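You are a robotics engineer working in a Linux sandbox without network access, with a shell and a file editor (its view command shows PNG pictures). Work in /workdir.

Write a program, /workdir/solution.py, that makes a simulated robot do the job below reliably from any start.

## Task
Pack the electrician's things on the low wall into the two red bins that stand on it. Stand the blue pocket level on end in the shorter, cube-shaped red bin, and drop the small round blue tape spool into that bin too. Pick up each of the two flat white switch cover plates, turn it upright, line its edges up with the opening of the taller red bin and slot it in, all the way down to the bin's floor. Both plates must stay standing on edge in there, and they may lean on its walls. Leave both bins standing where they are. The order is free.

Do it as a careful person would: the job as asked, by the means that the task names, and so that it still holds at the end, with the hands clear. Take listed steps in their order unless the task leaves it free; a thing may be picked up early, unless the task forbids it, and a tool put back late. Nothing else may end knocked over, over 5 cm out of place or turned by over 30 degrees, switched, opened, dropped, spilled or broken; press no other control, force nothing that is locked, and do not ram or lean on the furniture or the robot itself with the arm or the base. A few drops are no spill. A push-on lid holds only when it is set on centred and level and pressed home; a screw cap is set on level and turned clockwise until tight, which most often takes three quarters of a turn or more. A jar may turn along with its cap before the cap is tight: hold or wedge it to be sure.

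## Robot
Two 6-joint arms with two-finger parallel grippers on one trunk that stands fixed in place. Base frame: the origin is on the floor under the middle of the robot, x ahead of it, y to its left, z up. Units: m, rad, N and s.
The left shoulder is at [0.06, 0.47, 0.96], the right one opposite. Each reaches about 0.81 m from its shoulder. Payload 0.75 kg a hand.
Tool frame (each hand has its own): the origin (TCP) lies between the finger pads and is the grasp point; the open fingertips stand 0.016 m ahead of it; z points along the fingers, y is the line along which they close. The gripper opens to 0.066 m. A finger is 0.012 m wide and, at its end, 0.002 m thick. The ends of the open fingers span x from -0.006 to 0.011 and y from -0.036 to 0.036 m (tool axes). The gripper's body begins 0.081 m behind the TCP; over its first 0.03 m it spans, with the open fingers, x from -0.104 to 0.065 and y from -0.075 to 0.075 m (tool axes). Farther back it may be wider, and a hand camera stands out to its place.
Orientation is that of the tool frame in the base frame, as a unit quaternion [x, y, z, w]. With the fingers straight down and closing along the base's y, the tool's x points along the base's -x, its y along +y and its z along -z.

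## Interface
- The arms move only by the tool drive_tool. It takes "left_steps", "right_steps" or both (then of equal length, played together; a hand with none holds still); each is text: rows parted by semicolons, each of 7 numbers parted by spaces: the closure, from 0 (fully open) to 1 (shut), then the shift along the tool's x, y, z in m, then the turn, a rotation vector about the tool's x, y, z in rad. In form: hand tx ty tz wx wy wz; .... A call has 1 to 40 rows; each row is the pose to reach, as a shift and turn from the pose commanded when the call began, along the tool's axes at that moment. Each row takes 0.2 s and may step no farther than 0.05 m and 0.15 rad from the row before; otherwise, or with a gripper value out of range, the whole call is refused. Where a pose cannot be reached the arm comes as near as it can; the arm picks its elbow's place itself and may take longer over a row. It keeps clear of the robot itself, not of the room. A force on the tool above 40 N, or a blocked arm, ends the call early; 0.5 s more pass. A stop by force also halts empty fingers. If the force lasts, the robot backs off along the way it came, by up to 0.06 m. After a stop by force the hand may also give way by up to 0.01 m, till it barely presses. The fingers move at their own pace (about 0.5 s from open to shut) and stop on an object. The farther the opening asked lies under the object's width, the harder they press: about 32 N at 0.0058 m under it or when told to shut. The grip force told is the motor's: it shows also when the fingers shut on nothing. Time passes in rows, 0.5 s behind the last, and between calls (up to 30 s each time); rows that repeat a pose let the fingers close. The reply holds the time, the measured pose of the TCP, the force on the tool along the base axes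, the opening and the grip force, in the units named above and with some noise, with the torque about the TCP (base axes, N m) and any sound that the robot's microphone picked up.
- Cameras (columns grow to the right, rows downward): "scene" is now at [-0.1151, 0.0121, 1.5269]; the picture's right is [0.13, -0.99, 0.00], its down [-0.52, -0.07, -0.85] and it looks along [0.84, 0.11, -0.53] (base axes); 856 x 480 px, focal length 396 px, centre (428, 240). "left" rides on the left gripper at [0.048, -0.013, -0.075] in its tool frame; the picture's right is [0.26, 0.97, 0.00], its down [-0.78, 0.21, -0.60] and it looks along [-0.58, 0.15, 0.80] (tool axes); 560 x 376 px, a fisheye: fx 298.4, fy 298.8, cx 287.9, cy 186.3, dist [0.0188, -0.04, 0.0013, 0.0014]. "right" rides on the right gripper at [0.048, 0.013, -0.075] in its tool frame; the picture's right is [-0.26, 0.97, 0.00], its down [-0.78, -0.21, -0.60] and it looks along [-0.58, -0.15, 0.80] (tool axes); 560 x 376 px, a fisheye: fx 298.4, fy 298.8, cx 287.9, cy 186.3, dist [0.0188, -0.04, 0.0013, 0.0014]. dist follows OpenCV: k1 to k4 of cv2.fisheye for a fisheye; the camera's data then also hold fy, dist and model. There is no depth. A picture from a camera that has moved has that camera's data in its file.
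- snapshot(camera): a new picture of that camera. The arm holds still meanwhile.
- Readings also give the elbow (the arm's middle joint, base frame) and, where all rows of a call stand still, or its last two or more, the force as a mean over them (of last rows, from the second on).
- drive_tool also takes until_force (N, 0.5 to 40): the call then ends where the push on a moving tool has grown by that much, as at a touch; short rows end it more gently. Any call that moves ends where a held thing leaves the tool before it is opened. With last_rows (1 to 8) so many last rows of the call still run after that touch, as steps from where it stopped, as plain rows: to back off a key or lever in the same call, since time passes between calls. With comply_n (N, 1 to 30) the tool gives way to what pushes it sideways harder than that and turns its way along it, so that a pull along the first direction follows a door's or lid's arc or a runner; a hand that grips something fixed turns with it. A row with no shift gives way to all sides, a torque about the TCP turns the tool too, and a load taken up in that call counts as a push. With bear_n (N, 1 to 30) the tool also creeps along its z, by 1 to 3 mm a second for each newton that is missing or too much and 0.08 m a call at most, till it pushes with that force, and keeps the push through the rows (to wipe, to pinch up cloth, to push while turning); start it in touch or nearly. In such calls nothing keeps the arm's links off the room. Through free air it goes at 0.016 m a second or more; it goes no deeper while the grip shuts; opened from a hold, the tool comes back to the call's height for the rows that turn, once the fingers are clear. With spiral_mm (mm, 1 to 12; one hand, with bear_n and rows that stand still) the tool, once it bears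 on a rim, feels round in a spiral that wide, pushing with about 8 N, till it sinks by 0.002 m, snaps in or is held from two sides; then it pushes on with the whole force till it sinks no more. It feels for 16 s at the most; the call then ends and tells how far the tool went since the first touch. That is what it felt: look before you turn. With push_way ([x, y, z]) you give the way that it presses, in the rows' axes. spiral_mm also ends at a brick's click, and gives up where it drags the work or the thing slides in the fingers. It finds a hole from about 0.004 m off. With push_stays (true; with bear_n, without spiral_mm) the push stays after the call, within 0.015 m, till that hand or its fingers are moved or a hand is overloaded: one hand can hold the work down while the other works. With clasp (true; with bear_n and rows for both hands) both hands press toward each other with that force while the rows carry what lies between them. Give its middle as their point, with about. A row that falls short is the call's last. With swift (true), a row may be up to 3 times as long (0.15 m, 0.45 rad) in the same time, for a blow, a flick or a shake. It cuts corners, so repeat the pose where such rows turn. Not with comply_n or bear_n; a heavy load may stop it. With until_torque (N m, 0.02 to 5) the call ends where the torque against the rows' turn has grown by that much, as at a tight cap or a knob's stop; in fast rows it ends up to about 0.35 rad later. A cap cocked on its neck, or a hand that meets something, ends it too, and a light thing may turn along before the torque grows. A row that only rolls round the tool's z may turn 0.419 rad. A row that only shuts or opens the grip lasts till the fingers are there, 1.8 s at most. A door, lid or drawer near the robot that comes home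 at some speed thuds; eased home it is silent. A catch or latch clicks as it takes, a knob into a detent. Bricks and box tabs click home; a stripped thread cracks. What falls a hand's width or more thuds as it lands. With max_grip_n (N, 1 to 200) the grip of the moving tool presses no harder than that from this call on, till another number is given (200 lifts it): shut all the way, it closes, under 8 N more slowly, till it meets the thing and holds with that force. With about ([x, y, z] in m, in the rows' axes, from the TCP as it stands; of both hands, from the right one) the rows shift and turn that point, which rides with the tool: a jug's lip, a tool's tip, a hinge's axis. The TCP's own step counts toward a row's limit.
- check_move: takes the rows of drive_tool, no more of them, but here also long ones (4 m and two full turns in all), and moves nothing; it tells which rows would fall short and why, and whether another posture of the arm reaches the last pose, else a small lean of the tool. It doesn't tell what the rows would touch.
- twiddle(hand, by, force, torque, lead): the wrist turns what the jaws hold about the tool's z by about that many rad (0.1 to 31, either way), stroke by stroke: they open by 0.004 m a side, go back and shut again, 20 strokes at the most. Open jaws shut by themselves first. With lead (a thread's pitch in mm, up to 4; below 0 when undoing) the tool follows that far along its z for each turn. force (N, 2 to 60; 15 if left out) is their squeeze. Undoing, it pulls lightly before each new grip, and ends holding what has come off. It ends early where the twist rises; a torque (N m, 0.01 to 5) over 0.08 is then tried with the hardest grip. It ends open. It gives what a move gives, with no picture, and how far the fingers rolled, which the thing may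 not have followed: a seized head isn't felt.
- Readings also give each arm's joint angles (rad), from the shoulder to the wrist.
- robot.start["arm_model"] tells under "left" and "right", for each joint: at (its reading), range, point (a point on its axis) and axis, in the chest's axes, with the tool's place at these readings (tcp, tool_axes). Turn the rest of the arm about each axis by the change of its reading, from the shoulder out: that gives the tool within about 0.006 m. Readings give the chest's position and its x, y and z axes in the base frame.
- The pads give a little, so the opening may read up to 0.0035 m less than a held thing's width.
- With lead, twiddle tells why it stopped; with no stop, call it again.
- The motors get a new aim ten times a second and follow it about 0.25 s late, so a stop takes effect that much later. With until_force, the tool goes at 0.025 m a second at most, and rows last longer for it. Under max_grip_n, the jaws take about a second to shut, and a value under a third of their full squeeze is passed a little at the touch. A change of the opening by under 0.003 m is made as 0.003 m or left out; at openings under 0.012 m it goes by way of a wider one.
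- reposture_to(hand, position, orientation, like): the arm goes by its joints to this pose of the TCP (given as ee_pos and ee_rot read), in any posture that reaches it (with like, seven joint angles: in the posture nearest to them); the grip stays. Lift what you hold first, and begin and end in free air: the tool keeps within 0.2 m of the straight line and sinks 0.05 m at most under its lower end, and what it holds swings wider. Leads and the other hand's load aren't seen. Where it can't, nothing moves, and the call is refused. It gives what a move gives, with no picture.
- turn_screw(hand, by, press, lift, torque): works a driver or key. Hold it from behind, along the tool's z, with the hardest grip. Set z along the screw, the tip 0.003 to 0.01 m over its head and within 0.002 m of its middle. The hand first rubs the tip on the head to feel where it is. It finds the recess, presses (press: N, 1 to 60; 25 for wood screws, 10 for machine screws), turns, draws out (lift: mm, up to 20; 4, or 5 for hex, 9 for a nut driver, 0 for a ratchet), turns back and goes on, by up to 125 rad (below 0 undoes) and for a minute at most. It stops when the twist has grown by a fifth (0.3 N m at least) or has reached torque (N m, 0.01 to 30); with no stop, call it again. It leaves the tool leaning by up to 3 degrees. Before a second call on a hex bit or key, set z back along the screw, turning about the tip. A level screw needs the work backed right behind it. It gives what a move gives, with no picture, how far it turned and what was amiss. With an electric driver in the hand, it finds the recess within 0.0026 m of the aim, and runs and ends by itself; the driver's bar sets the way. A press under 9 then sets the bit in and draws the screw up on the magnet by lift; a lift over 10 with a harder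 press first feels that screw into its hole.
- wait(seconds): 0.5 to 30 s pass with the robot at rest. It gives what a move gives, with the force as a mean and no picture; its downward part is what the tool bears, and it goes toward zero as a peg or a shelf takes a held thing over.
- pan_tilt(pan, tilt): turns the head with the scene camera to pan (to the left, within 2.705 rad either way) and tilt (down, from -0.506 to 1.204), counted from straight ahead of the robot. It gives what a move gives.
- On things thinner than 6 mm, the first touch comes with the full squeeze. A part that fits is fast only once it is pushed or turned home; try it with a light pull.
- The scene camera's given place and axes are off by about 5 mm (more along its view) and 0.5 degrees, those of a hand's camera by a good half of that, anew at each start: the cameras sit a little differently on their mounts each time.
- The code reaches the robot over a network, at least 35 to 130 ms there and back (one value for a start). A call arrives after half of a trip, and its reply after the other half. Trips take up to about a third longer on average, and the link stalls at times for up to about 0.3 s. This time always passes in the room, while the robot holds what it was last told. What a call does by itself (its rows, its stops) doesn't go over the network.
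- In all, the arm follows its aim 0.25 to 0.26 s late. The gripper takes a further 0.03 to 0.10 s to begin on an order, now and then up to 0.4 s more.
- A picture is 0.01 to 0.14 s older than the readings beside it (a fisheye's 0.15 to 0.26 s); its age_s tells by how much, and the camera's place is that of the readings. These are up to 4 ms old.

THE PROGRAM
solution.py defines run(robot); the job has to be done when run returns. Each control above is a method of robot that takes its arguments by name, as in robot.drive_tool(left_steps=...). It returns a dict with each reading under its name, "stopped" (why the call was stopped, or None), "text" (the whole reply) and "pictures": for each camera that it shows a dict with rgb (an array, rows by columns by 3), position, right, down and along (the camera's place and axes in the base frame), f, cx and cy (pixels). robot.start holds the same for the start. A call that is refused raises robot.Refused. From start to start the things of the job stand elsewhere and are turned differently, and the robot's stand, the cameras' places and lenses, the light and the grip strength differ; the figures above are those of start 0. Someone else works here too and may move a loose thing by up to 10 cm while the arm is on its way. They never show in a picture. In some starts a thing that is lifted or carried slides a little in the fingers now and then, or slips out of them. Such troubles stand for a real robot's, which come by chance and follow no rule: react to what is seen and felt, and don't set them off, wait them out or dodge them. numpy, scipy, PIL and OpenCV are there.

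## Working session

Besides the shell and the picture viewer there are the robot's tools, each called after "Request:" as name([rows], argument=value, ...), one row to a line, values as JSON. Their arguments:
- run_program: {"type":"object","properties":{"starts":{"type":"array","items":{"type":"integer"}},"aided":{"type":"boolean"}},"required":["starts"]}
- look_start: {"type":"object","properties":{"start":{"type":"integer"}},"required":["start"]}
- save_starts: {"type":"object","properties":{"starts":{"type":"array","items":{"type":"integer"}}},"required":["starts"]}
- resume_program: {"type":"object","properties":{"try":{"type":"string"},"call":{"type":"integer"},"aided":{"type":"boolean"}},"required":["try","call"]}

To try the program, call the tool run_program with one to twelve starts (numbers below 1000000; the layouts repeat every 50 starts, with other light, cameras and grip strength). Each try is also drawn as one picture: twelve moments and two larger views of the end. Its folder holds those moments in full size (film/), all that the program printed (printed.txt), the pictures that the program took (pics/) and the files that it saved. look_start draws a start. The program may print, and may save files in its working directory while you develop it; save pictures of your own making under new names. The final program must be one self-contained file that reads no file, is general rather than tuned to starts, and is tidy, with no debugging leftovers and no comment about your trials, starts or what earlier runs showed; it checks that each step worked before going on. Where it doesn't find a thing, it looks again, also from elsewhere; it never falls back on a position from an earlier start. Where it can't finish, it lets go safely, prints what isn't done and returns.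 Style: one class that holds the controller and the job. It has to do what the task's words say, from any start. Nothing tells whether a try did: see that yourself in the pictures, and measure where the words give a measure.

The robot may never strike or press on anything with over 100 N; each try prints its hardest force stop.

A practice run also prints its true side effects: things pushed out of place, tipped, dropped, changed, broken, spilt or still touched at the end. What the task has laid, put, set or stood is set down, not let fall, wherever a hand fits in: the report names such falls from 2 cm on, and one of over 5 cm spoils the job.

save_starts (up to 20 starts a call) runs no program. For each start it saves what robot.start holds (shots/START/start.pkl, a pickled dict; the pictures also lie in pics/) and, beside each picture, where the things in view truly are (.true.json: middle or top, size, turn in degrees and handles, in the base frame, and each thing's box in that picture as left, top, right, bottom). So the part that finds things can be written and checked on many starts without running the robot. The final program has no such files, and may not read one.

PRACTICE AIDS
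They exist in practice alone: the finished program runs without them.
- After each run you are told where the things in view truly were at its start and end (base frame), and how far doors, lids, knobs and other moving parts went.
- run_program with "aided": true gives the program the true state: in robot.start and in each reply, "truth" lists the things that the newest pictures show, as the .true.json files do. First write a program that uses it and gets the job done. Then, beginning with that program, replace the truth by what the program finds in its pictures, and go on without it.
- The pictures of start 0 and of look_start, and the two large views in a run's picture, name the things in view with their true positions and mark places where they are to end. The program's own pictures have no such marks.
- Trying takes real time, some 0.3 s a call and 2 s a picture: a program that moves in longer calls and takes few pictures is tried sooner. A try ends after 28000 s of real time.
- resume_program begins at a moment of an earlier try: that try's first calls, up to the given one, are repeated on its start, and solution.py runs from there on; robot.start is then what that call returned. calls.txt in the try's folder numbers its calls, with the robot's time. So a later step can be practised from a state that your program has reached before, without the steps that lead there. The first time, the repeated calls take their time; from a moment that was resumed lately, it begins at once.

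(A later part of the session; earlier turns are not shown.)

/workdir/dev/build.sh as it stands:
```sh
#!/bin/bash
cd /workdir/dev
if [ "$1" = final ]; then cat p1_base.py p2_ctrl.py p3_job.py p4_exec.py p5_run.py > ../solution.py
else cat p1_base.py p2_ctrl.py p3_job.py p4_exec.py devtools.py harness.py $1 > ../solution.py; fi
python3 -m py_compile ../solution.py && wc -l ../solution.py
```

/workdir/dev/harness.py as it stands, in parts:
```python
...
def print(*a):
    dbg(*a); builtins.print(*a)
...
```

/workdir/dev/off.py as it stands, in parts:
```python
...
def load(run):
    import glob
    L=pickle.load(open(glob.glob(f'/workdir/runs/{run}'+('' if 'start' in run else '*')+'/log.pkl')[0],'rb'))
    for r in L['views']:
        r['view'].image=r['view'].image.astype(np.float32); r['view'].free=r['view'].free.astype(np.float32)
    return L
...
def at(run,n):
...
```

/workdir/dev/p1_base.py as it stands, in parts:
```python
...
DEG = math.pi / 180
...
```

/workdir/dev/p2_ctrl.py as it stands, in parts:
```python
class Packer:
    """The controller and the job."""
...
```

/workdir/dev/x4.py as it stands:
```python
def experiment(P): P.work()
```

Request:
run_program(starts=[40,41,42,43,44,45,46,47,48,49])

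```text
start 40: the program ran to its end; ended at 347 s after 293 calls; force stops 1, the hardest at 40 N; side effects: none; picture: runs/045_start40/film.png
truly, at the start (base frame, m): pocket level middle [0.578, 0.257, 0.883], turned 69.0 degrees; thread tape spool middle [0.544, 0.09, 0.878], turned 106.0 degrees; switch cover plate middle [0.577, -0.282, 0.875], turned -171.0 degrees; switch cover plate middle [0.56, -0.397, 0.875], turned -90.0 degrees; bottle cap middle [0.575, -0.64, 1.162], turned -90.0 degrees; steel water bottle middle [0.575, -0.64, 0.997], turned -90.0 degrees; sealed wire nut pack middle [0.564, -0.526, 0.906], turned -100.0 degrees; tall parts bin middle [0.582, -0.005, 0.939], turned -175.0 degrees
truly, at the end (base frame, m): pocket level middle [0.611, 0.495, 0.961], turned 74.0 degrees; parts bin top [0.579, 0.474, 0.876], turned 70.0 degrees; thread tape spool middle [0.565, 0.463, 0.882], turned 176.0 degrees; switch cover plate middle [0.586, -0.006, 0.933], turned -63.0 degrees; switch cover plate middle [0.581, -0.018, 0.933], turned 96.0 degrees; bottle cap middle [0.575, -0.64, 1.162], turned -90.0 degrees; steel water bottle middle [0.575, -0.64, 0.997], turned -90.0 degrees; sealed wire nut pack middle [0.564, -0.526, 0.906], turned -100.0 degrees; parts bin middle [0.579, 0.474, 0.919], turned 70.0 degrees; shed door key middle [0.531, 0.669, 0.873], turned to -0.0 degrees (shut -22.0, open 22.0); key bunch middle [0.57, 0.607, 0.879], turned -90.0 degrees; side door key middle [0.57, 0.689, 0.873], turned to 0.0 degrees (shut -22.0, open 22.0)
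truly, parts that move: shed door key turns from -22 (shut) to 22 (open) degrees: -0 at the start, -0 to -0 on the way, -0 at the end; side door key turns from -22 (shut) to 22 (open) degrees: 0 at the start, 0 to 0 on the way, 0 at the end; front door key turns from -22 (shut) to 22 (open) degrees: 0 at the start, 0 to 0 on the way, 0 at the end

start 41: the program ran to its end; ended at 397 s after 336 calls; force stops 0; side effects: none; picture: runs/045_start41/film.png
truly, at the start (base frame, m): pocket level middle [0.568, 0.206, 0.883], turned -115.0 degrees; thread tape spool middle [0.592, 0.054, 0.878], turned -104.0 degrees; switch cover plate middle [0.55, -0.38, 0.875], turned -90.0 degrees; switch cover plate middle [0.56, -0.497, 0.875], turned -90.0 degrees; tall parts bin middle [0.569, -0.167, 0.939], turned 36.0 degrees
truly, at the end (base frame, m): pocket level middle [0.593, 0.346, 0.961], turned -45.0 degrees; parts bin top [0.57, 0.37, 0.876], turned -90.0 degrees; thread tape spool middle [0.555, 0.386, 0.882], turned -107.0 degrees; switch cover plate middle [0.571, -0.168, 0.933], turned 121.0 degrees; tall parts bin top [0.571, -0.165, 0.876], turned 35.0 degrees; bottle cap middle [0.575, -0.741, 1.162], turned -90.0 degrees; sealed wire nut pack middle [0.563, -0.626, 0.906], turned -99.0 degrees; steel water bottle middle [0.575, -0.741, 0.997], turned -90.0 degrees; shed door key middle [0.531, 0.569, 0.873], turned to -0.0 degrees (shut -22.0, open 22.0); key bunch middle [0.57, 0.507, 0.879], turned -90.0 degrees; side door key middle [0.57, 0.589, 0.873], turned to 0.0 degrees (shut -22.0, open 22.0); parts bin middle [0.57, 0.37, 0.919], turned -90.0 degrees
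truly, parts that move: shed door key turns from -22 (shut) to 22 (open) degrees: -0 at the start, -0 to -0 on the way, -0 at the end; side door key turns from -22 (shut) to 22 (open) degrees: 0 at the start, 0 to 0 on the way, 0 at the end; front door key turns from -22 (shut) to 22 (open) degrees: 0 at the start, 0 to 0 on the way, 0 at the end

start 42: the program ran to its end; ended at 475 s after 369 calls; force stops 0; side effects: none; picture: runs/045_start42/film.png
truly, at the start (base frame, m): pocket level middle [0.571, 0.286, 0.883], turned -57.0 degrees; thread tape spool middle [0.54, 0.003, 0.878], turned 154.0 degrees; switch cover plate middle [0.55, -0.28, 0.875], turned -90.0 degrees; switch cover plate middle [0.56, -0.397, 0.875], turned -90.0 degrees; bottle cap middle [0.575, -0.64, 1.162], turned -90.0 degrees; steel water bottle middle [0.575, -0.64, 0.997], turned -90.0 degrees; sealed wire nut pack middle [0.564, -0.526, 0.906], turned -100.0 degrees; shed door key middle [0.531, 0.669, 0.873], turned to -0.0 degrees (shut -22.0, open 22.0); side door key middle [0.57, 0.689, 0.873], turned to 0.0 degrees (shut -22.0, open 22.0); key bunch middle [0.57, 0.607, 0.879], turned -90.0 degrees
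truly, at the end (base frame, m): pocket level middle [0.604, 0.438, 0.961], turned 125.0 degrees; parts bin top [0.579, 0.458, 0.876], turned -175.0 degrees; thread tape spool middle [0.565, 0.466, 0.882], turned 167.0 degrees; switch cover plate middle [0.566, -0.113, 0.933], turned -33.0 degrees; tall parts bin top [0.567, -0.117, 0.876], turned -118.0 degrees; switch cover plate middle [0.576, -0.122, 0.933], turned -25.0 degrees; bottle cap middle [0.575, -0.64, 1.162], turned -90.0 degrees; steel water bottle middle [0.575, -0.64, 0.997], turned -90.0 degrees; sealed wire nut pack middle [0.564, -0.526, 0.906], turned -100.0 degrees; shed door key middle [0.531, 0.669, 0.873], turned to -0.0 degrees (shut -22.0, open 22.0); parts bin middle [0.579, 0.458, 0.919], turned -175.0 degrees; key bunch middle [0.57, 0.607, 0.879], turned -90.0 degrees; side door key middle [0.57, 0.689, 0.873], turned to 0.0 degrees (shut -22.0, open 22.0)
truly, parts that move: shed door key turns from -22 (shut) to 22 (open) degrees: -0 at the start, -0 to -0 on the way, -0 at the end; side door key turns from -22 (shut) to 22 (open) degrees: 0 at the start, 0 to 0 on the way, 0 at the end; front door key turns from -22 (shut) to 22 (open) degrees: 0 at the start, 0 to 0 on the way, 0 at the end
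Setback: the first plate has shifted

start 43: the program ran to its end; ended at 368 s after 308 calls; force stops 0; side effects: none; picture: runs/045_start43/film.png
truly, at the start (base frame, m): pocket level middle [0.575, 0.212, 0.883], turned 129.0 degrees; thread tape spool middle [0.545, 0.014, 0.878], turned 82.0 degrees; switch cover plate middle [0.559, -0.277, 0.875], turned -68.0 degrees; switch cover plate middle [0.56, -0.447, 0.875], turned -90.0 degrees; tall parts bin middle [0.567, -0.13, 0.939], turned -124.0 degrees; parts bin middle [0.568, 0.438, 0.919], turned 1.0 degrees
truly, at the end (base frame, m): pocket level middle [0.596, 0.415, 0.961], turned 24.0 degrees; parts bin top [0.568, 0.438, 0.876], turned 1.0 degrees; thread tape spool middle [0.552, 0.44, 0.882], turned 90.0 degrees; switch cover plate middle [0.565, -0.127, 0.933], turned -31.0 degrees; tall parts bin top [0.567, -0.13, 0.876], turned -124.0 degrees; switch cover plate middle [0.587, -0.143, 0.932], turned -33.0 degrees; bottle cap middle [0.575, -0.69, 1.162], turned -90.0 degrees; steel water bottle middle [0.575, -0.69, 0.997], turned -90.0 degrees; sealed wire nut pack middle [0.564, -0.576, 0.906], turned -100.0 degrees; shed door key middle [0.531, 0.619, 0.873], turned to -0.0 degrees (shut -22.0, open 22.0); parts bin middle [0.568, 0.438, 0.919], turned 1.0 degrees; key bunch middle [0.57, 0.557, 0.879], turned -90.0 degrees; side door key middle [0.57, 0.639, 0.873], turned to 0.0 degrees (shut -22.0, open 22.0)
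truly, parts that move: shed door key turns from -22 (shut) to 22 (open) degrees: -0 at the start, -0 to -0 on the way, -0 at the end; side door key turns from -22 (shut) to 22 (open) degrees: 0 at the start, 0 to 0 on the way, 0 at the end; front door key turns from -22 (shut) to 22 (open) degrees: 0 at the start, 0 to 0 on the way, 0 at the end

start 44: the program ran to its end; ended at 392 s after 317 calls; force stops 0; side effects: none; picture: runs/045_start44/film.png
truly, at the start (base frame, m): pocket level middle [0.56, 0.247, 0.883], turned -82.0 degrees; thread tape spool middle [0.586, 0.009, 0.878], turned 64.0 degrees; switch cover plate middle [0.561, -0.321, 0.875], turned 179.0 degrees; switch cover plate middle [0.56, -0.447, 0.875], turned -90.0 degrees; tall parts bin middle [0.554, -0.162, 0.939], turned -11.0 degrees; shed door key middle [0.531, 0.619, 0.873], turned to -0.0 degrees (shut -22.0, open 22.0); side door key middle [0.57, 0.639, 0.873], turned to 0.0 degrees (shut -22.0, open 22.0); key bunch middle [0.57, 0.557, 0.879], turned -90.0 degrees
truly, at the end (base frame, m): pocket level middle [0.598, 0.397, 0.961], turned -40.0 degrees; parts bin top [0.57, 0.42, 0.876], turned -90.0 degrees; thread tape spool middle [0.558, 0.432, 0.882], turned 68.0 degrees; switch cover plate middle [0.555, -0.164, 0.933], turned 162.0 degrees; tall parts bin top [0.553, -0.162, 0.876], turned -11.0 degrees; switch cover plate middle [0.551, -0.149, 0.933], turned -107.0 degrees; bottle cap middle [0.575, -0.69, 1.162], turned -90.0 degrees; steel water bottle middle [0.575, -0.69, 0.997], turned -90.0 degrees; shed door key middle [0.531, 0.619, 0.873], turned to -0.0 degrees (shut -22.0, open 22.0); sealed wire nut pack middle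 [0.564, -0.576, 0.906], turned -100.0 degrees; parts bin middle [0.57, 0.42, 0.919], turned -90.0 degrees; key bunch middle [0.57, 0.557, 0.879], turned -90.0 degrees; side door key middle [0.57, 0.639, 0.873], turned to 0.0 degrees (shut -22.0, open 22.0)
truly, parts that move: shed door key turns from -22 (shut) to 22 (open) degrees: -0 at the start, -0 to -0 on the way, -0 at the end; side door key turns from -22 (shut) to 22 (open) degrees: 0 at the start, 0 to 0 on the way, 0 at the end; front door key turns from -22 (shut) to 22 (open) degrees: 0 at the start, 0 to 0 on the way, 0 at the end

start 45: the program ran to its end; ended at 391 s after 337 calls; force stops 0; side effects: none; picture: runs/045_start45/film.png
truly, at the start (base frame, m): pocket level middle [0.541, 0.218, 0.883], turned 78.0 degrees; thread tape spool middle [0.548, 0.02, 0.878], turned 123.0 degrees; switch cover plate middle [0.578, -0.316, 0.875], turned -99.0 degrees; switch cover plate middle [0.56, -0.447, 0.875], turned -90.0 degrees; tall parts bin middle [0.558, -0.139, 0.939], turned 76.0 degrees
truly, at the end (base frame, m): pocket level middle [0.591, 0.464, 0.961], turned 46.0 degrees; parts bin top [0.566, 0.44, 0.876], turned -98.0 degrees; thread tape spool middle [0.551, 0.426, 0.882], turned -154.0 degrees; switch cover plate middle [0.557, -0.139, 0.933], turned -72.0 degrees; switch cover plate middle [0.571, -0.143, 0.933], turned 172.0 degrees; bottle cap middle [0.575, -0.691, 1.162], turned -90.0 degrees; steel water bottle middle [0.575, -0.691, 0.997], turned -90.0 degrees; shed door key middle [0.531, 0.619, 0.873], turned to -0.0 degrees (shut -22.0, open 22.0); sealed wire nut pack middle [0.564, -0.576, 0.906], turned -100.0 degrees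; parts bin middle [0.566, 0.44, 0.919], turned -98.0 degrees; key bunch middle [0.57, 0.557, 0.879], turned -90.0 degrees; side door key middle [0.57, 0.639, 0.873], turned to 0.0 degrees (shut -22.0, open 22.0)
truly, parts that move: shed door key turns from -22 (shut) to 22 (open) degrees: -0 at the start, -0 to -0 on the way, -0 at the end; side door key turns from -22 (shut) to 22 (open) degrees: 0 at the start, 0 to 0 on the way, 0 at the end; front door key turns from -22 (shut) to 22 (open) degrees: 0 at the start, 0 to 0 on the way, 0 at the end

start 46: the program ran to its end; ended at 406 s after 329 calls; force stops 0; side effects: none; picture: runs/045_start46/film.png
truly, at the start (base frame, m): pocket level middle [0.571, 0.221, 0.883], turned -125.0 degrees; thread tape spool middle [0.572, 0.023, 0.878], turned 22.0 degrees; switch cover plate middle [0.59, -0.269, 0.875], turned 96.0 degrees; switch cover plate middle [0.56, -0.447, 0.875], turned -90.0 degrees; tall parts bin middle [0.585, -0.144, 0.939], turned 10.0 degrees
truly, at the end (base frame, m): pocket level middle [0.597, 0.398, 0.961], turned -38.0 degrees; parts bin top [0.57, 0.42, 0.876], turned -90.0 degrees; thread tape spool middle [0.556, 0.433, 0.882], turned 29.0 degrees; switch cover plate middle [0.584, -0.146, 0.933], turned -119.0 degrees; tall parts bin top [0.583, -0.144, 0.876], turned 11.0 degrees; switch cover plate middle [0.581, -0.126, 0.933], turned -72.0 degrees; bottle cap middle [0.575, -0.69, 1.162], turned -90.0 degrees; steel water bottle middle [0.575, -0.69, 0.997], turned -90.0 degrees; sealed wire nut pack middle [0.565, -0.576, 0.906], turned -102.0 degrees; shed door key middle [0.531, 0.619, 0.873], turned to -0.0 degrees (shut -22.0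, open 22.0); parts bin middle [0.57, 0.42, 0.919], turned -90.0 degrees; key bunch middle [0.57, 0.557, 0.879], turned -90.0 degrees; side door key middle [0.57, 0.639, 0.873], turned to 0.0 degrees (shut -22.0, open 22.0)
truly, parts that move: shed door key turns from -22 (shut) to 22 (open) degrees: -0 at the start, -0 to -0 on the way, -0 at the end; side door key turns from -22 (shut) to 22 (open) degrees: 0 at the start, 0 to 0 on the way, 0 at the end; front door key turns from -22 (shut) to 22 (open) degrees: 0 at the start, 0 to 0 on the way, 0 at the end

start 47: the program ran to its end; ended at 406 s after 332 calls; force stops 0; side effects: none; picture: runs/045_start47/film.png
truly, at the start (base frame, m): pocket level middle [0.577, 0.201, 0.883], turned -59.0 degrees; thread tape spool middle [0.593, 0.059, 0.878], turned 93.0 degrees; switch cover plate middle [0.564, -0.306, 0.875], turned -96.0 degrees; switch cover plate middle [0.56, -0.447, 0.875], turned -90.0 degrees; tall parts bin middle [0.573, -0.126, 0.939], turned 154.0 degrees; shed door key middle [0.531, 0.619, 0.873], turned to -0.0 degrees (shut -22.0, open 22.0); side door key middle [0.57, 0.639, 0.873], turned to 0.0 degrees (shut -22.0, open 22.0); key bunch middle [0.57, 0.557, 0.879], turned -90.0 degrees
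truly, at the end (base frame, m): pocket level middle [0.586, 0.365, 0.961], turned 130.0 degrees; parts bin top [0.561, 0.391, 0.876], turned 174.0 degrees; thread tape spool middle [0.552, 0.405, 0.882], turned 123.0 degrees; switch cover plate middle [0.569, -0.128, 0.933], turned -78.0 degrees; tall parts bin top [0.573, -0.126, 0.876], turned 154.0 degrees; switch cover plate middle [0.573, -0.114, 0.933], turned 72.0 degrees; bottle cap middle [0.575, -0.691, 1.162], turned -90.0 degrees; steel water bottle middle [0.575, -0.691, 0.997], turned -90.0 degrees; sealed wire nut pack middle [0.564, -0.576, 0.906], turned -100.0 degrees; shed door key middle [0.531, 0.619, 0.873], turned to -0.0 degrees (shut -22.0, open 22.0); key bunch middle [0.57, 0.557, 0.879], turned -90.0 degrees; parts bin middle [0.561, 0.391, 0.919], turned 174.0 degrees; side door key middle [0.57, 0.639, 0.873], turned to 0.0 degrees (shut -22.0, open 22.0)
truly, parts that move: shed door key turns from -22 (shut) to 22 (open) degrees: -0 at the start, -0 to -0 on the way, -0 at the end; side door key turns from -22 (shut) to 22 (open) degrees: 0 at the start, 0 to 0 on the way, 0 at the end; front door key turns from -22 (shut) to 22 (open) degrees: 0 at the start, 0 to 0 on the way, 0 at the end

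start 48: the program ran to its end; ended at 642 s after 509 calls; force stops 0; side effects: switch cover on the floor; switch cover was dropped, not set down; picture: runs/045_start48/film.png
truly, at the start (base frame, m): pocket level middle [0.591, 0.341, 0.883], turned -67.0 degrees; thread tape spool middle [0.595, 0.134, 0.878], turned 134.0 degrees; switch cover plate middle [0.577, -0.222, 0.875], turned -11.0 degrees; tall parts bin top [0.56, 0.02, 0.876], turned 162.0 degrees; switch cover plate middle [0.56, -0.347, 0.875], turned -90.0 degrees; bottle cap middle [0.575, -0.59, 1.162], turned -90.0 degrees; steel water bottle middle [0.575, -0.59, 0.997], turned -90.0 degrees; sealed wire nut pack middle [0.564, -0.476, 0.906], turned -100.0 degrees; tall parts bin middle [0.56, 0.02, 0.939], turned 162.0 degrees
truly, at the end (base frame, m): pocket level middle [0.591, 0.547, 0.961], turned -128.0 degrees; switch cover plate middle [0.562, 0.019, 0.918], turned 161.0 degrees; tall parts bin top [0.56, 0.02, 0.876], turned 161.0 degrees; switch cover plate middle [0.374, -0.324, 0.003], turned 178.0 degrees; bottle cap middle [0.575, -0.59, 1.162], turned -90.0 degrees; steel water bottle middle [0.575, -0.59, 0.997], turned -90.0 degrees; parts bin middle [0.571, 0.521, 0.919], turned -90.0 degrees; sealed wire nut pack middle [0.564, -0.476, 0.906], turned -100.0 degrees; shed door key middle [0.531, 0.719, 0.873], turned to -0.0 degrees (shut -22.0, open 22.0); key bunch middle [0.57, 0.657, 0.879], turned -90.0 degrees; brad box middle [0.575, -0.782, 0.939], turned -62.0 degrees; pin nail box middle [0.585, -0.7, 0.881], turned 10.0 degrees
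truly, parts that move: shed door key turns from -22 (shut) to 22 (open) degrees: -0 at the start, -0 to -0 on the way, -0 at the end; front door key turns from -22 (shut) to 22 (open) degrees: 0 at the start, 0 to 0 on the way, 0 at the end; side door key turns from -22 (shut) to 22 (open) degrees: 0 at the start, 0 to 0 on the way, 0 at the end
Setback: the second plate doesn't stay put
Setback: the second plate doesn't stay put
Setback: the second plate doesn't stay put
Setback: the second plate doesn't stay put
Setback: the second plate doesn't stay put
Setback: the first plate isn't where it was
Setback: the first plate isn't found
Setback: the first plate isn't found
Setback: the first plate isn't found
Setback: the first plate isn't found
Setback: the first plate isn't found
Setback: the first plate isn't found
Setback: the first plate isn't found
Setback: the first plate isn't found
Setback: the first plate isn't found
Not done: the first plate isn't packed.
The second plate is in its bin, but seems to lean by over 30 degrees.

start 49: the program ran to its end; ended at 420 s after 327 calls; force stops 0; side effects: none; picture: runs/045_start49/film.png
truly, at the start (base frame, m): pocket level middle [0.583, 0.272, 0.883], turned 89.0 degrees; thread tape spool middle [0.566, -0.068, 0.878], turned 136.0 degrees; switch cover plate middle [0.55, -0.33, 0.875], turned -90.0 degrees; switch cover plate middle [0.56, -0.447, 0.875], turned -90.0 degrees; tall parts bin middle [0.582, -0.185, 0.939], turned 79.0 degrees
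truly, at the end (base frame, m): pocket level middle [0.588, 0.41, 0.961], turned 135.0 degrees; parts bin top [0.562, 0.433, 0.876], turned -92.0 degrees; thread tape spool middle [0.548, 0.449, 0.882], turned 132.0 degrees; switch cover plate middle [0.579, -0.188, 0.933], turned -8.0 degrees; tall parts bin top [0.582, -0.185, 0.876], turned 79.0 degrees; switch cover plate middle [0.606, -0.19, 0.932], turned 168.0 degrees; bottle cap middle [0.575, -0.69, 1.162], turned -90.0 degrees; steel water bottle middle [0.575, -0.69, 0.997], turned -90.0 degrees; sealed wire nut pack middle [0.564, -0.576, 0.906], turned -100.0 degrees; shed door key middle [0.531, 0.619, 0.873], turned to -0.0 degrees (shut -22.0, open 22.0); parts bin middle [0.562, 0.433, 0.919], turned -92.0 degrees; key bunch middle [0.57, 0.557, 0.879], turned -90.0 degrees; side door key middle [0.57, 0.639, 0.873], turned to 0.0 degrees (shut -22.0, open 22.0)
truly, parts that move: shed door key turns from -22 (shut) to 22 (open) degrees: -0 at the start, -0 to -0 on the way, -0 at the end; side door key turns from -22 (shut) to 22 (open) degrees: 0 at the start, 0 to 0 on the way, 0 at the end; front door key turns from -22 (shut) to 22 (open) degrees: 0 at the start, 0 to 0 on the way, 0 at the end
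Setback: the spool isn't where it was
```

```bash
cd /workdir/dev; cat last.py; cat full.py; cat rebuild.py | head -40; ls ../runs/045_start48 ../runs/045_start48/pics | head -20; python3 last.py 045_start40 045_start41 045_start42 045_start43 045_start44 045_start45 045_start46 045_start47 045_start49
```

```text
import sys,glob,cv2,numpy as np,os
tiles=[]
for r in sys.argv[1:]:
    r,_,ns=r.partition(':')
    fs=sorted(glob.glob(f'/workdir/runs/{r}/pics/*_right.png'))
    sel=[f for f in fs if os.path.basename(f)[:3] in ns.split(',')] if ns else fs[-1:]
    for f in sel:
        im=cv2.imread(f); c=im[88:288,180:380]; c=cv2.resize(c,None,fx=2,fy=2,interpolation=cv2.INTER_CUBIC)
        c=(255*(c/255.)**0.6).astype(np.uint8)
        cv2.putText(c,r[-7:]+' '+os.path.basename(f)[:3],(4,16),0,0.55,(0,255,0),1); tiles.append(c)
while len(tiles)%3: tiles.append(tiles[0]*0)
cv2.imwrite('/tmp/a.png',np.vstack([np.hstack(tiles[i:i+3]) for i in range(0,len(tiles),3)]))
import sys,glob,cv2,numpy as np,os
tiles=[]
for r in sys.argv[1:]:
    r,_,ns=r.partition(':')
    for n in ns.split(','):
        f=glob.glob(f'/workdir/runs/{r}/pics/{int(n):03d}_*.png')[0]
        im=cv2.imread(f); c=cv2.resize(im,(560,376),interpolation=cv2.INTER_AREA)
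        c=(255*(c/255.)**0.6).astype(np.uint8)
        cv2.putText(c,r[-7:]+' '+os.path.basename(f)[:-4],(4,16),0,0.55,(0,255,0),1); tiles.append(c)
while len(tiles)%2: tiles.append(tiles[0]*0)
cv2.imwrite('/tmp/a.png',np.vstack([np.hstack(tiles[i:i+2]) for i in range(0,len(tiles),2)]))
from off import *
import glob,os
def view_from(P,tmpl,run,n):
    """a view from a saved picture of an unaided run, with mount and lens of a logged view"""
    f=glob.glob(f'/workdir/runs/{run}/pics/{n:03d}_*.png')[0]; j=json.load(open(f[:-4]+'.json')); cam=tmpl.camera
    told=frame(j['position']); told[:3,:3]=Rotation.from_matrix(np.array([j[k] for k in('right','down','along')]).T).as_matrix()
    st=P.state.copy(); P.state[18:30]=0; q=P.posture(cam,told@inverse(tmpl.mount),tmpl.joints[cam]); P.state=st
    v=copy.copy(tmpl); v.joints={**tmpl.joints,cam:q}; v.image=cv2.imread(f)[...,::-1].astype(np.float32); P.angles=v.joints
    P.balance(v,P.poses_in(v,P.state)[0]); return v
def inside_of(P,view,vessel):
    camera, steps = P.poses_in(view, P.state)[0], np.linspace(-0.46, 0.46, 80)
    spots = carried(vessel.pose, np.array(list(itertools.product(steps, steps, [0.5]))) * vessel.model.size)
    pixels = project(view.lens, camera, spots).reshape(len(steps), len(steps), 2)
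    return Record(view=view, eye=camera[:3, 3], rays=unit(spots - camera[:3, 3]),
                      free=sampled(view.free, pixels) > 0.99, rgb=sampled(cv2.blur(view.image, (2, 2)), pixels))
../runs/045_start48:
calls.txt
film
film.png
pics
printed.txt
solution.py

../runs/045_start48/pics:
000_left.json
000_left.png
000_right.json
000_right.png
000_scene.json
000_scene.png
004_left.json
004_left.png
008_right.json
008_right.png
011_scene.json
```

View /tmp/a.png

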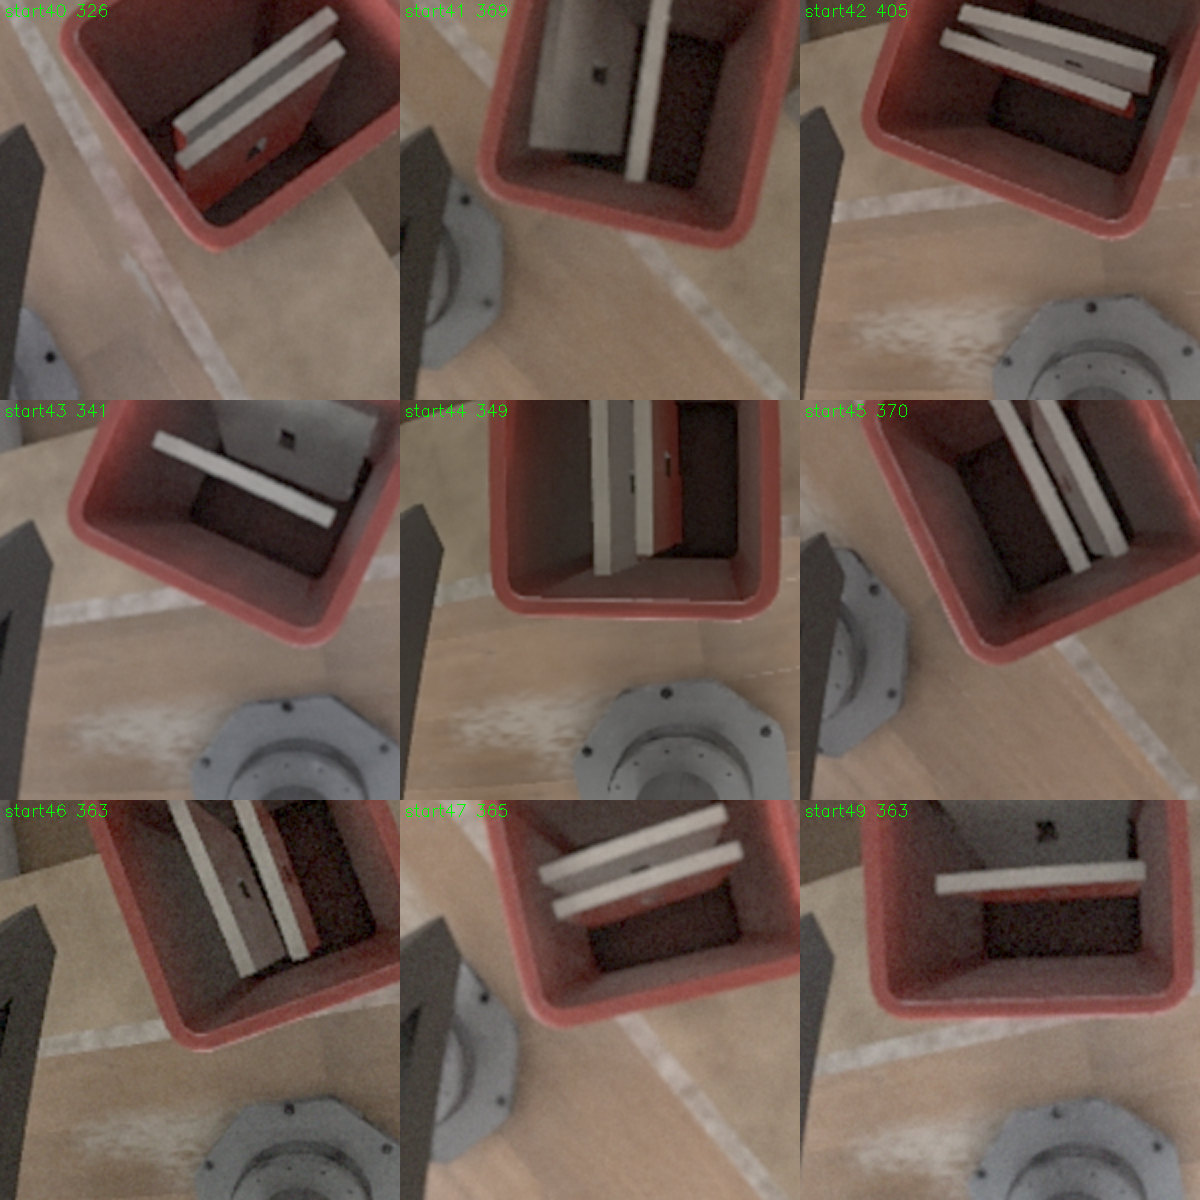

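```bash
cd /workdir; cp solution.py dev/bak/final_v2.py; cd dev; for f in p1_base p2_ctrl p3_job p4_exec; do cp $f.py bak/${f}_c11.py; done; ls ../runs/045_start48/pics/*.png | xargs -n1 basename | tr '\n' ' ' | sed 's/.png//g'; ./build.sh x4.py
```

```text
000_left 000_right 000_scene 004_left 008_right 011_scene 016_left 019_left 025_left 029_left 032_left 037_left 047_left 049_scene 053_left 057_left 075_left 079_left 083_left 087_left 091_left 097_left 109_left 113_left 124_left 132_right 136_right 141_right 148_right 153_right 160_right 168_scene 172_right 179_right 185_right 191_right 199_scene 203_right 210_right 215_right 222_right 230_scene 234_right 241_right 246_right 253_right 260_scene 264_right 270_right 276_right 282_right 290_scene 295_right 298_right 301_right 306_right 309_right 312_right 315_right 320_right 323_right 326_right 329_right 333_right 342_right 344_scene 347_scene 358_scene 361_scene 364_scene 367_scene 371_left 375_left 378_left 388_right 391_right 394_right 402_scene 405_scene 408_scene 411_scene 415_left 418_left 421_left 430_right 433_right 437_right 445_scene 449_scene 453_scene 459_right 462_right 465_right 469_right 477_right 479_scene 482_scene 485_scene 489_scene 496_right 503_right 505_scene 509_right 513_right 526_right 535_scene 539_scene 543_scene 547_scene 551_scene 2168 ../solution.py
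```

View /workdir/runs/045_start48/film.png

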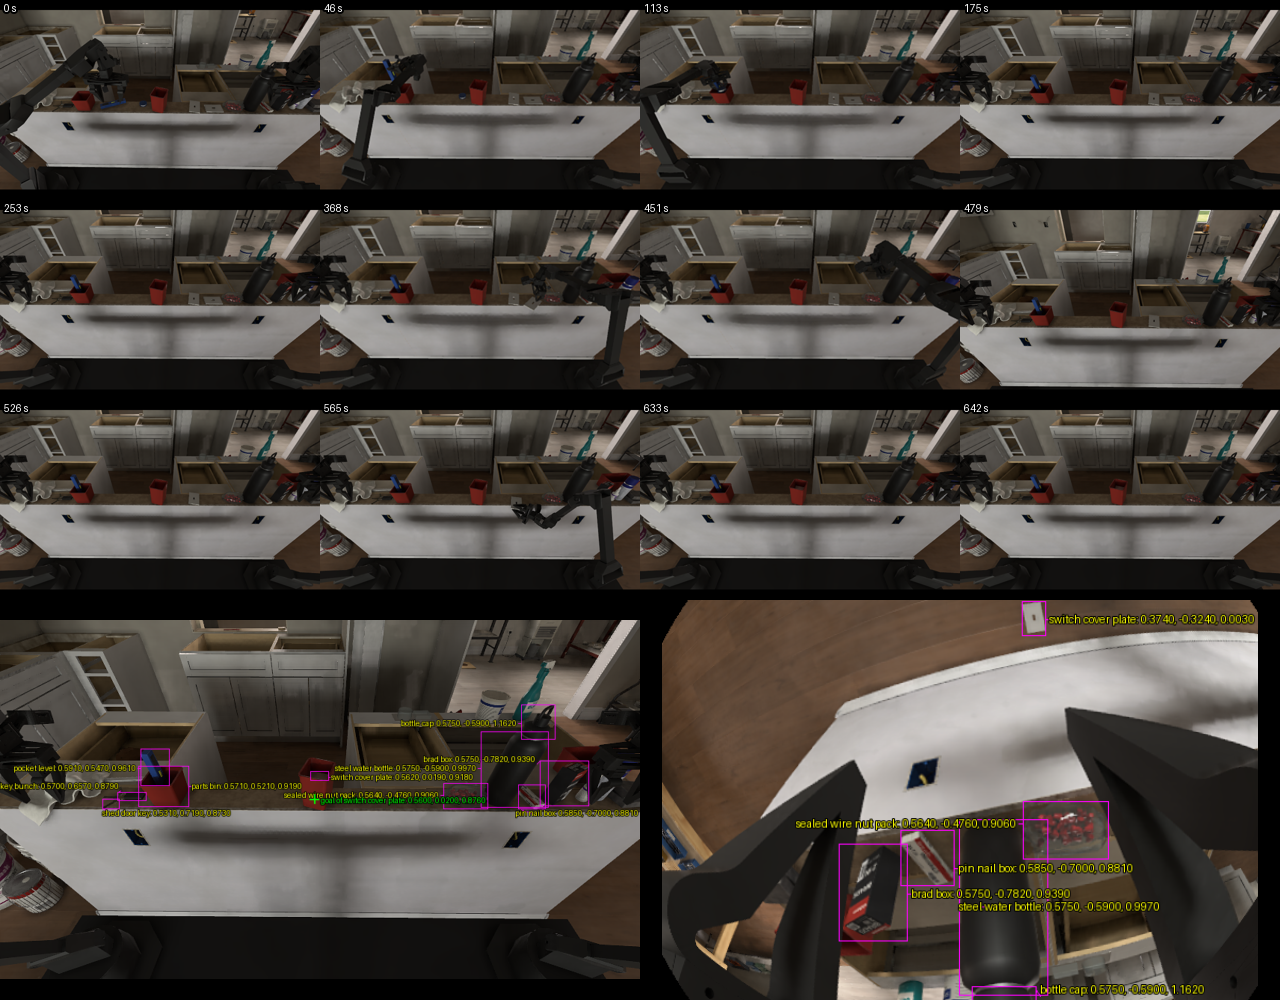

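Request:
run_program(starts=[48,98], aided=true)

```text
start 48: the program ran to its end; ended at 550 s after 426 calls; force stops 0; side effects: none; picture: runs/046_start48/film.png
truly, at the start (base frame, m): pocket level middle [0.591, 0.341, 0.883], turned -67.0 degrees; thread tape spool middle [0.595, 0.134, 0.878], turned 134.0 degrees; switch cover plate middle [0.577, -0.222, 0.875], turned -11.0 degrees; tall parts bin top [0.56, 0.02, 0.876], turned 162.0 degrees; switch cover plate middle [0.56, -0.347, 0.875], turned -90.0 degrees; bottle cap middle [0.575, -0.59, 1.162], turned -90.0 degrees; steel water bottle middle [0.575, -0.59, 0.997], turned -90.0 degrees; sealed wire nut pack middle [0.564, -0.476, 0.906], turned -100.0 degrees; tall parts bin middle [0.56, 0.02, 0.939], turned 162.0 degrees
truly, at the end (base frame, m): pocket level middle [0.591, 0.546, 0.961], turned -104.0 degrees; parts bin top [0.57, 0.52, 0.876], turned -90.0 degrees; thread tape spool middle [0.575, 0.524, 0.9], turned 40.0 degrees; switch cover plate middle [0.55, 0.022, 0.933], turned -24.0 degrees; switch cover plate middle [0.558, 0.02, 0.933], turned -73.0 degrees; bottle cap middle [0.575, -0.59, 1.162], turned -90.0 degrees; steel water bottle middle [0.575, -0.59, 0.997], turned -90.0 degrees; parts bin middle [0.57, 0.52, 0.919], turned -90.0 degrees; sealed wire nut pack middle [0.564, -0.476, 0.906], turned -100.0 degrees; shed door key middle [0.531, 0.719, 0.873], turned to -0.0 degrees (shut -22.0, open 22.0); key bunch middle [0.57, 0.657, 0.879], turned -90.0 degrees; brad box middle [0.575, -0.782, 0.939], turned -62.0 degrees; pin nail box middle [0.585, -0.7, 0.881], turned 10.0 degrees
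truly, parts that move: shed door key turns from -22 (shut) to 22 (open) degrees: -0 at the start, -0 to -0 on the way, -0 at the end; front door key turns from -22 (shut) to 22 (open) degrees: 0 at the start, 0 to 0 on the way, 0 at the end; side door key turns from -22 (shut) to 22 (open) degrees: 0 at the start, 0 to 0 on the way, 0 at the end
Setback: the second plate doesn't stay put
Setback: the second plate doesn't stay put
Setback: the second plate doesn't stay put
Setback: the second plate doesn't stay put
Setback: the second plate doesn't stay put
calls 426 pictures 86 real 519 s sim 549.6

start 98: the program ran to its end; ended at 351 s after 291 calls; force stops 0; side effects: none; picture: runs/046_start98/film.png
truly, at the start (base frame, m): pocket level middle [0.591, 0.341, 0.883], turned -67.0 degrees; thread tape spool middle [0.595, 0.134, 0.878], turned 134.0 degrees; switch cover plate middle [0.577, -0.222, 0.875], turned -11.0 degrees; switch cover plate middle [0.56, -0.347, 0.875], turned -90.0 degrees; tall parts bin middle [0.56, 0.02, 0.939], turned 161.0 degrees; shed door key middle [0.531, 0.719, 0.873], turned to -0.0 degrees (shut -22.0, open 22.0); key bunch middle [0.57, 0.657, 0.879], turned -90.0 degrees
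truly, at the end (base frame, m): pocket level middle [0.592, 0.546, 0.961], turned -130.0 degrees; parts bin top [0.571, 0.52, 0.876], turned -90.0 degrees; thread tape spool middle [0.561, 0.509, 0.882], turned -127.0 degrees; switch cover plate middle [0.582, 0.018, 0.929], turned 161.0 degrees; switch cover plate middle [0.572, 0.023, 0.928], turned -19.0 degrees; bottle cap middle [0.575, -0.591, 1.162], turned -90.0 degrees; steel water bottle middle [0.575, -0.591, 0.997], turned -90.0 degrees; parts bin middle [0.571, 0.52, 0.919], turned -90.0 degrees; sealed wire nut pack middle [0.564, -0.476, 0.906], turned -100.0 degrees; shed door key middle [0.531, 0.719, 0.873], turned to -0.0 degrees (shut -22.0, open 22.0); key bunch middle [0.57, 0.657, 0.879], turned -90.0 degrees; brad box middle [0.575, -0.782, 0.939], turned -62.0 degrees; pin nail box middle [0.585, -0.7, 0.881], turned 10.0 degrees
truly, parts that move: shed door key turns from -22 (shut) to 22 (open) degrees: -0 at the start, -0 to -0 on the way, -0 at the end; front door key turns from -22 (shut) to 22 (open) degrees: 0 at the start, 0 to 0 on the way, 0 at the end; side door key turns from -22 (shut) to 22 (open) degrees: 0 at the start, 0 to 0 on the way, 0 at the end
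calls 291 pictures 65 real 344 s sim 350.9
```

```bash
cd /workdir/runs/046_start48; n=$(grep -n "PLAN second plate" debug.txt | head -1 | cut -d: -f1); sed -n "$((n-3)),$((n+16))p" debug.txt | sed 's/ spoo [^;]*;//; s/ cube [^;]*;//; s/ leve [^;]*;//' | cut -c1-190; cd /workdir/dev; cat vv.py | head; grep -E "PLAN tall|SLOTTED" ../runs/046_start*/debug.txt | cut -c1-190
```

```text
   c107 gap 0.066 -> 0.0660
 v22 c111 right sur 6 wall 0.99/39; tall 0.95/68 (-3,-5,1,-0°); firs 0.94/71 (-3,-5,-0,0°); seco 0.99/113 (-3,-4,-0,-0°);
 v23 c114 right sur 6 tall 0.94/71 (-2,-3,1,-1°); firs 0.82/77 (-3,-6,-0,0°); seco 0.94/90 (-3,-4,-0,-0°);
  PLAN second plate 0.3s ('cl 0.0104', array([ 0.44,  0.79,  0.75,  0.03,  1.51, -1.01]), '', '', '')
   RECONSIDER v24 second plate 0.73/0.21/103 True moved 5 mm 0°
 v24 c118 right sur 2 tall 0.66/45 (-2,-3,1,-1°); seco 0.99/107 (5,-6,-0,-0°);
  PLAN second plate 0.3s ('cl 0.0104', array([0.43, 0.73, 0.88, 0.03, 1.38, 2.12]), '', '', '')
   RECONSIDER v25 second plate 0.72/0.08/122 True moved 9 mm 0°
 v25 c124 right sur 0 firs 0.66/138 (-3,-6,-0,-0°); seco 0.99/124 (-3,-2,-0,-0°);
  PLAN second plate 0.3s ('cl 0.0104', array([ 0.45,  0.79,  0.75,  0.03,  1.52, -1.  ]), '', '', '')
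   RECONSIDER v26 second plate 0.71/0.19/100 True moved 9 mm 0°
 v26 c129 right sur 0 tall 0.66/46 (-2,-3,1,-1°); seco 0.99/103 (5,-6,-0,-0°);
  PLAN second plate 0.3s ('cl 0.0104', array([0.43, 0.73, 0.88, 0.03, 1.38, 2.12]), '', '', '')
   RECONSIDER v27 second plate 0.72/0.08/121 True moved 9 mm 0°
 v27 c135 right sur 0 firs 0.67/138 (-3,-6,-0,-0°); seco 1.00/123 (-3,-2,-0,-0°);
Setback: the second plate doesn't stay put
 v28 c142 scene sur 10 wall 0.96/44; tall 0.83/65; firs 0.69/39 (-3,-7,-0,-0°); seco 0.82/37 (-3,-4,-0,-0°);
  PLAN second plate 0.3s ('cl 0.0103', array([ 0.44,  0.79,  0.76,  0.04,  1.51, -1.  ]), '', '', '')
   RECONSIDER v29 second plate 0.70/0.18/99 True moved 10 mm 0°
 v29 c146 right sur 0 tall 0.67/49 (-1,-5,1,-1°); seco 0.99/104 (6,-6,-0,-0°);
exec(open('/workdir/dev/off.py').read())
import glob,os
def raw(run,n):
    F=[f for f in sorted(glob.glob(f'/workdir/runs/{run}/pics/*.png')) if not os.path.basename(f).startswith('000')]
    return cv2.imread(F[n-1])[...,::-1].astype(np.float32)
def rebalanced(L,run,n):
    """P,v with the present balance applied, gains carried over from earlier pictures of that camera"""
    g={}; cam=[r for r in L['views'] if r['n']==n][0]['view'].camera
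    for r in [r for r in L['views'] if r['n']<=n and r['view'].camera==cam and r['things']['wall'][0] is not None][-6:]:
        P,v=at(L,r['n']); P.gains=g; v.image=raw(run,r['n']); P.balance(v,P.poses_in(v,P.state)[0])
../runs/046_start48/debug.txt:  PLAN tall bin 0.2s ('cl 0.0032', array([0.64, 0.69, 0.69, 0.76, 0.82, 2.21]), array([270.,   3.]), 'drop 32', 'hold 58')
../runs/046_start48/debug.txt:   SLOTTED first plate planned [270.   3.] est [ 1. -0. -6.] lean 0 true [ 1. -1. -6.]
../runs/046_start48/debug.txt:  PLAN tall bin 0.7s ('cl 0.0029', array([0.66, 0.61, 0.83, 0.79, 0.75, 2.15]), array([270.,  12.]), 'drop 32', 'hold 59')
../runs/046_start48/debug.txt:   SLOTTED second plate planned [270.  12.] est [ 9. -0. -6.] lean 0 true [10. -1. -6.] [ 2. -2. -6.]
../runs/046_start98/debug.txt:  PLAN tall bin 0.4s ('cl 0.0032', array([0.63, 0.67, 0.73, 0.82, 0.8 , 2.12]), array([270.,   3.]), 'drop 32', 'hold 60')
../runs/046_start98/debug.txt:   SLOTTED second plate planned [270.   3.] est [ 1. -0. -6.] lean 0 true [ 1.  0. -6.]
../runs/046_start98/debug.txt:  PLAN tall bin 0.8s ('cl 0.0032', array([0.66, 0.63, 0.81, 0.86, 0.73, 2.08]), array([270.,  12.]), 'drop 32', 'hold 62')
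../runs/046_start98/debug.txt:   SLOTTED first plate planned [270.  12.] est [-14.  -1. -14.] lean 30 true [-20.   2. -10.] [ -9.   0. -11.]
```

```bash
cd /workdir/dev; sed -n 1,60p devtools.py | cut -c1-200 | grep -n -E "def |TRUE_NAME" ; python3 t55.py 046_start48 23,24,25,26,27,29 >/dev/null; python3 - <<'E'
exec(open('/workdir/dev/off.py').read())
L=load('046_start48')
for n in (22,23,24,25,26,27):
    P,v=at(L,n); print(n,'state',(P.state[24:30]/DEG).round(2),'sd',(np.sqrt(np.diag(P.covariance))[24:30]/DEG).round(2),'mount',(P.state[12:15]*1e3).round(1),(P.state[15:18]/DEG).round(2),'sd',(np.sqrt(np.diag(P.covariance))[15:18]/DEG).round(2))
print(Packer.__init__ and L['start'].get('right_joint angles'))
E
```

```text
5:def _rec(s,view,camera,thing,pose,others):
8:def overlay(P,view,report,S=1.5):
17:TRUE_NAME={'tall bin':'tall parts bin','cube bin':'parts bin','level':'pocket level','spool':'thread tape spool','first plate':'switch cover plate','second plate':'switch cover plate'}
18:def compare(P,truth):
22:        T=P.place(t); c=[k for k in truth if k['name']==TRUE_NAME[n] and 'centre' in k]
22 state [ 0.  0. -0. -0.  0.  0.] sd [1.  1.  1.3 3.  2.5 3. ] mount [ 0.  0. -0.] [0. 0. 0.] sd [0.35 0.35 0.35]
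23 state [ 0.07  0.47  0.99 -1.24 -0.69  3.4 ] sd [0.35 0.58 0.91 0.63 0.83 0.85] mount [-0.4 -0.2  0.6] [-0.04  0.    0.07] sd [0.34 0.35 0.34]
24 state [ 0.39  0.43 -0.21 -1.89  0.52  4.58] sd [0.25 0.45 0.61 0.35 0.37 0.48] mount [-0.7  0.4  5.3] [-0.04  0.04  0.13] sd [0.23 0.29 0.32]
25 state [ 0.2   0.63 -0.6  -1.87  0.72  4.53] sd [0.19 0.4  0.47 0.26 0.35 0.5 ] mount [-2.1 -0.5  5.6] [-0.05 -0.04  0.12] sd [0.16 0.26 0.31]
26 state [ 0.27  0.74 -0.69 -2.    0.67  4.5 ] sd [0.18 0.33 0.42 0.25 0.34 0.51] mount [-2.4 -0.2  5. ] [-0.07  0.    0.15] sd [0.15 0.26 0.31]
27 state [ 0.25  0.72 -0.68 -1.88  0.68  4.46] sd [0.17 0.32 0.42 0.23 0.36 0.52] mount [-2.3 -0.3  5.1] [-0.08  0.01  0.16] sd [0.14 0.25 0.3 ]
[0.0, -0.335, 0.0, 1.583, 0.0, 1.901, -0.003]
```

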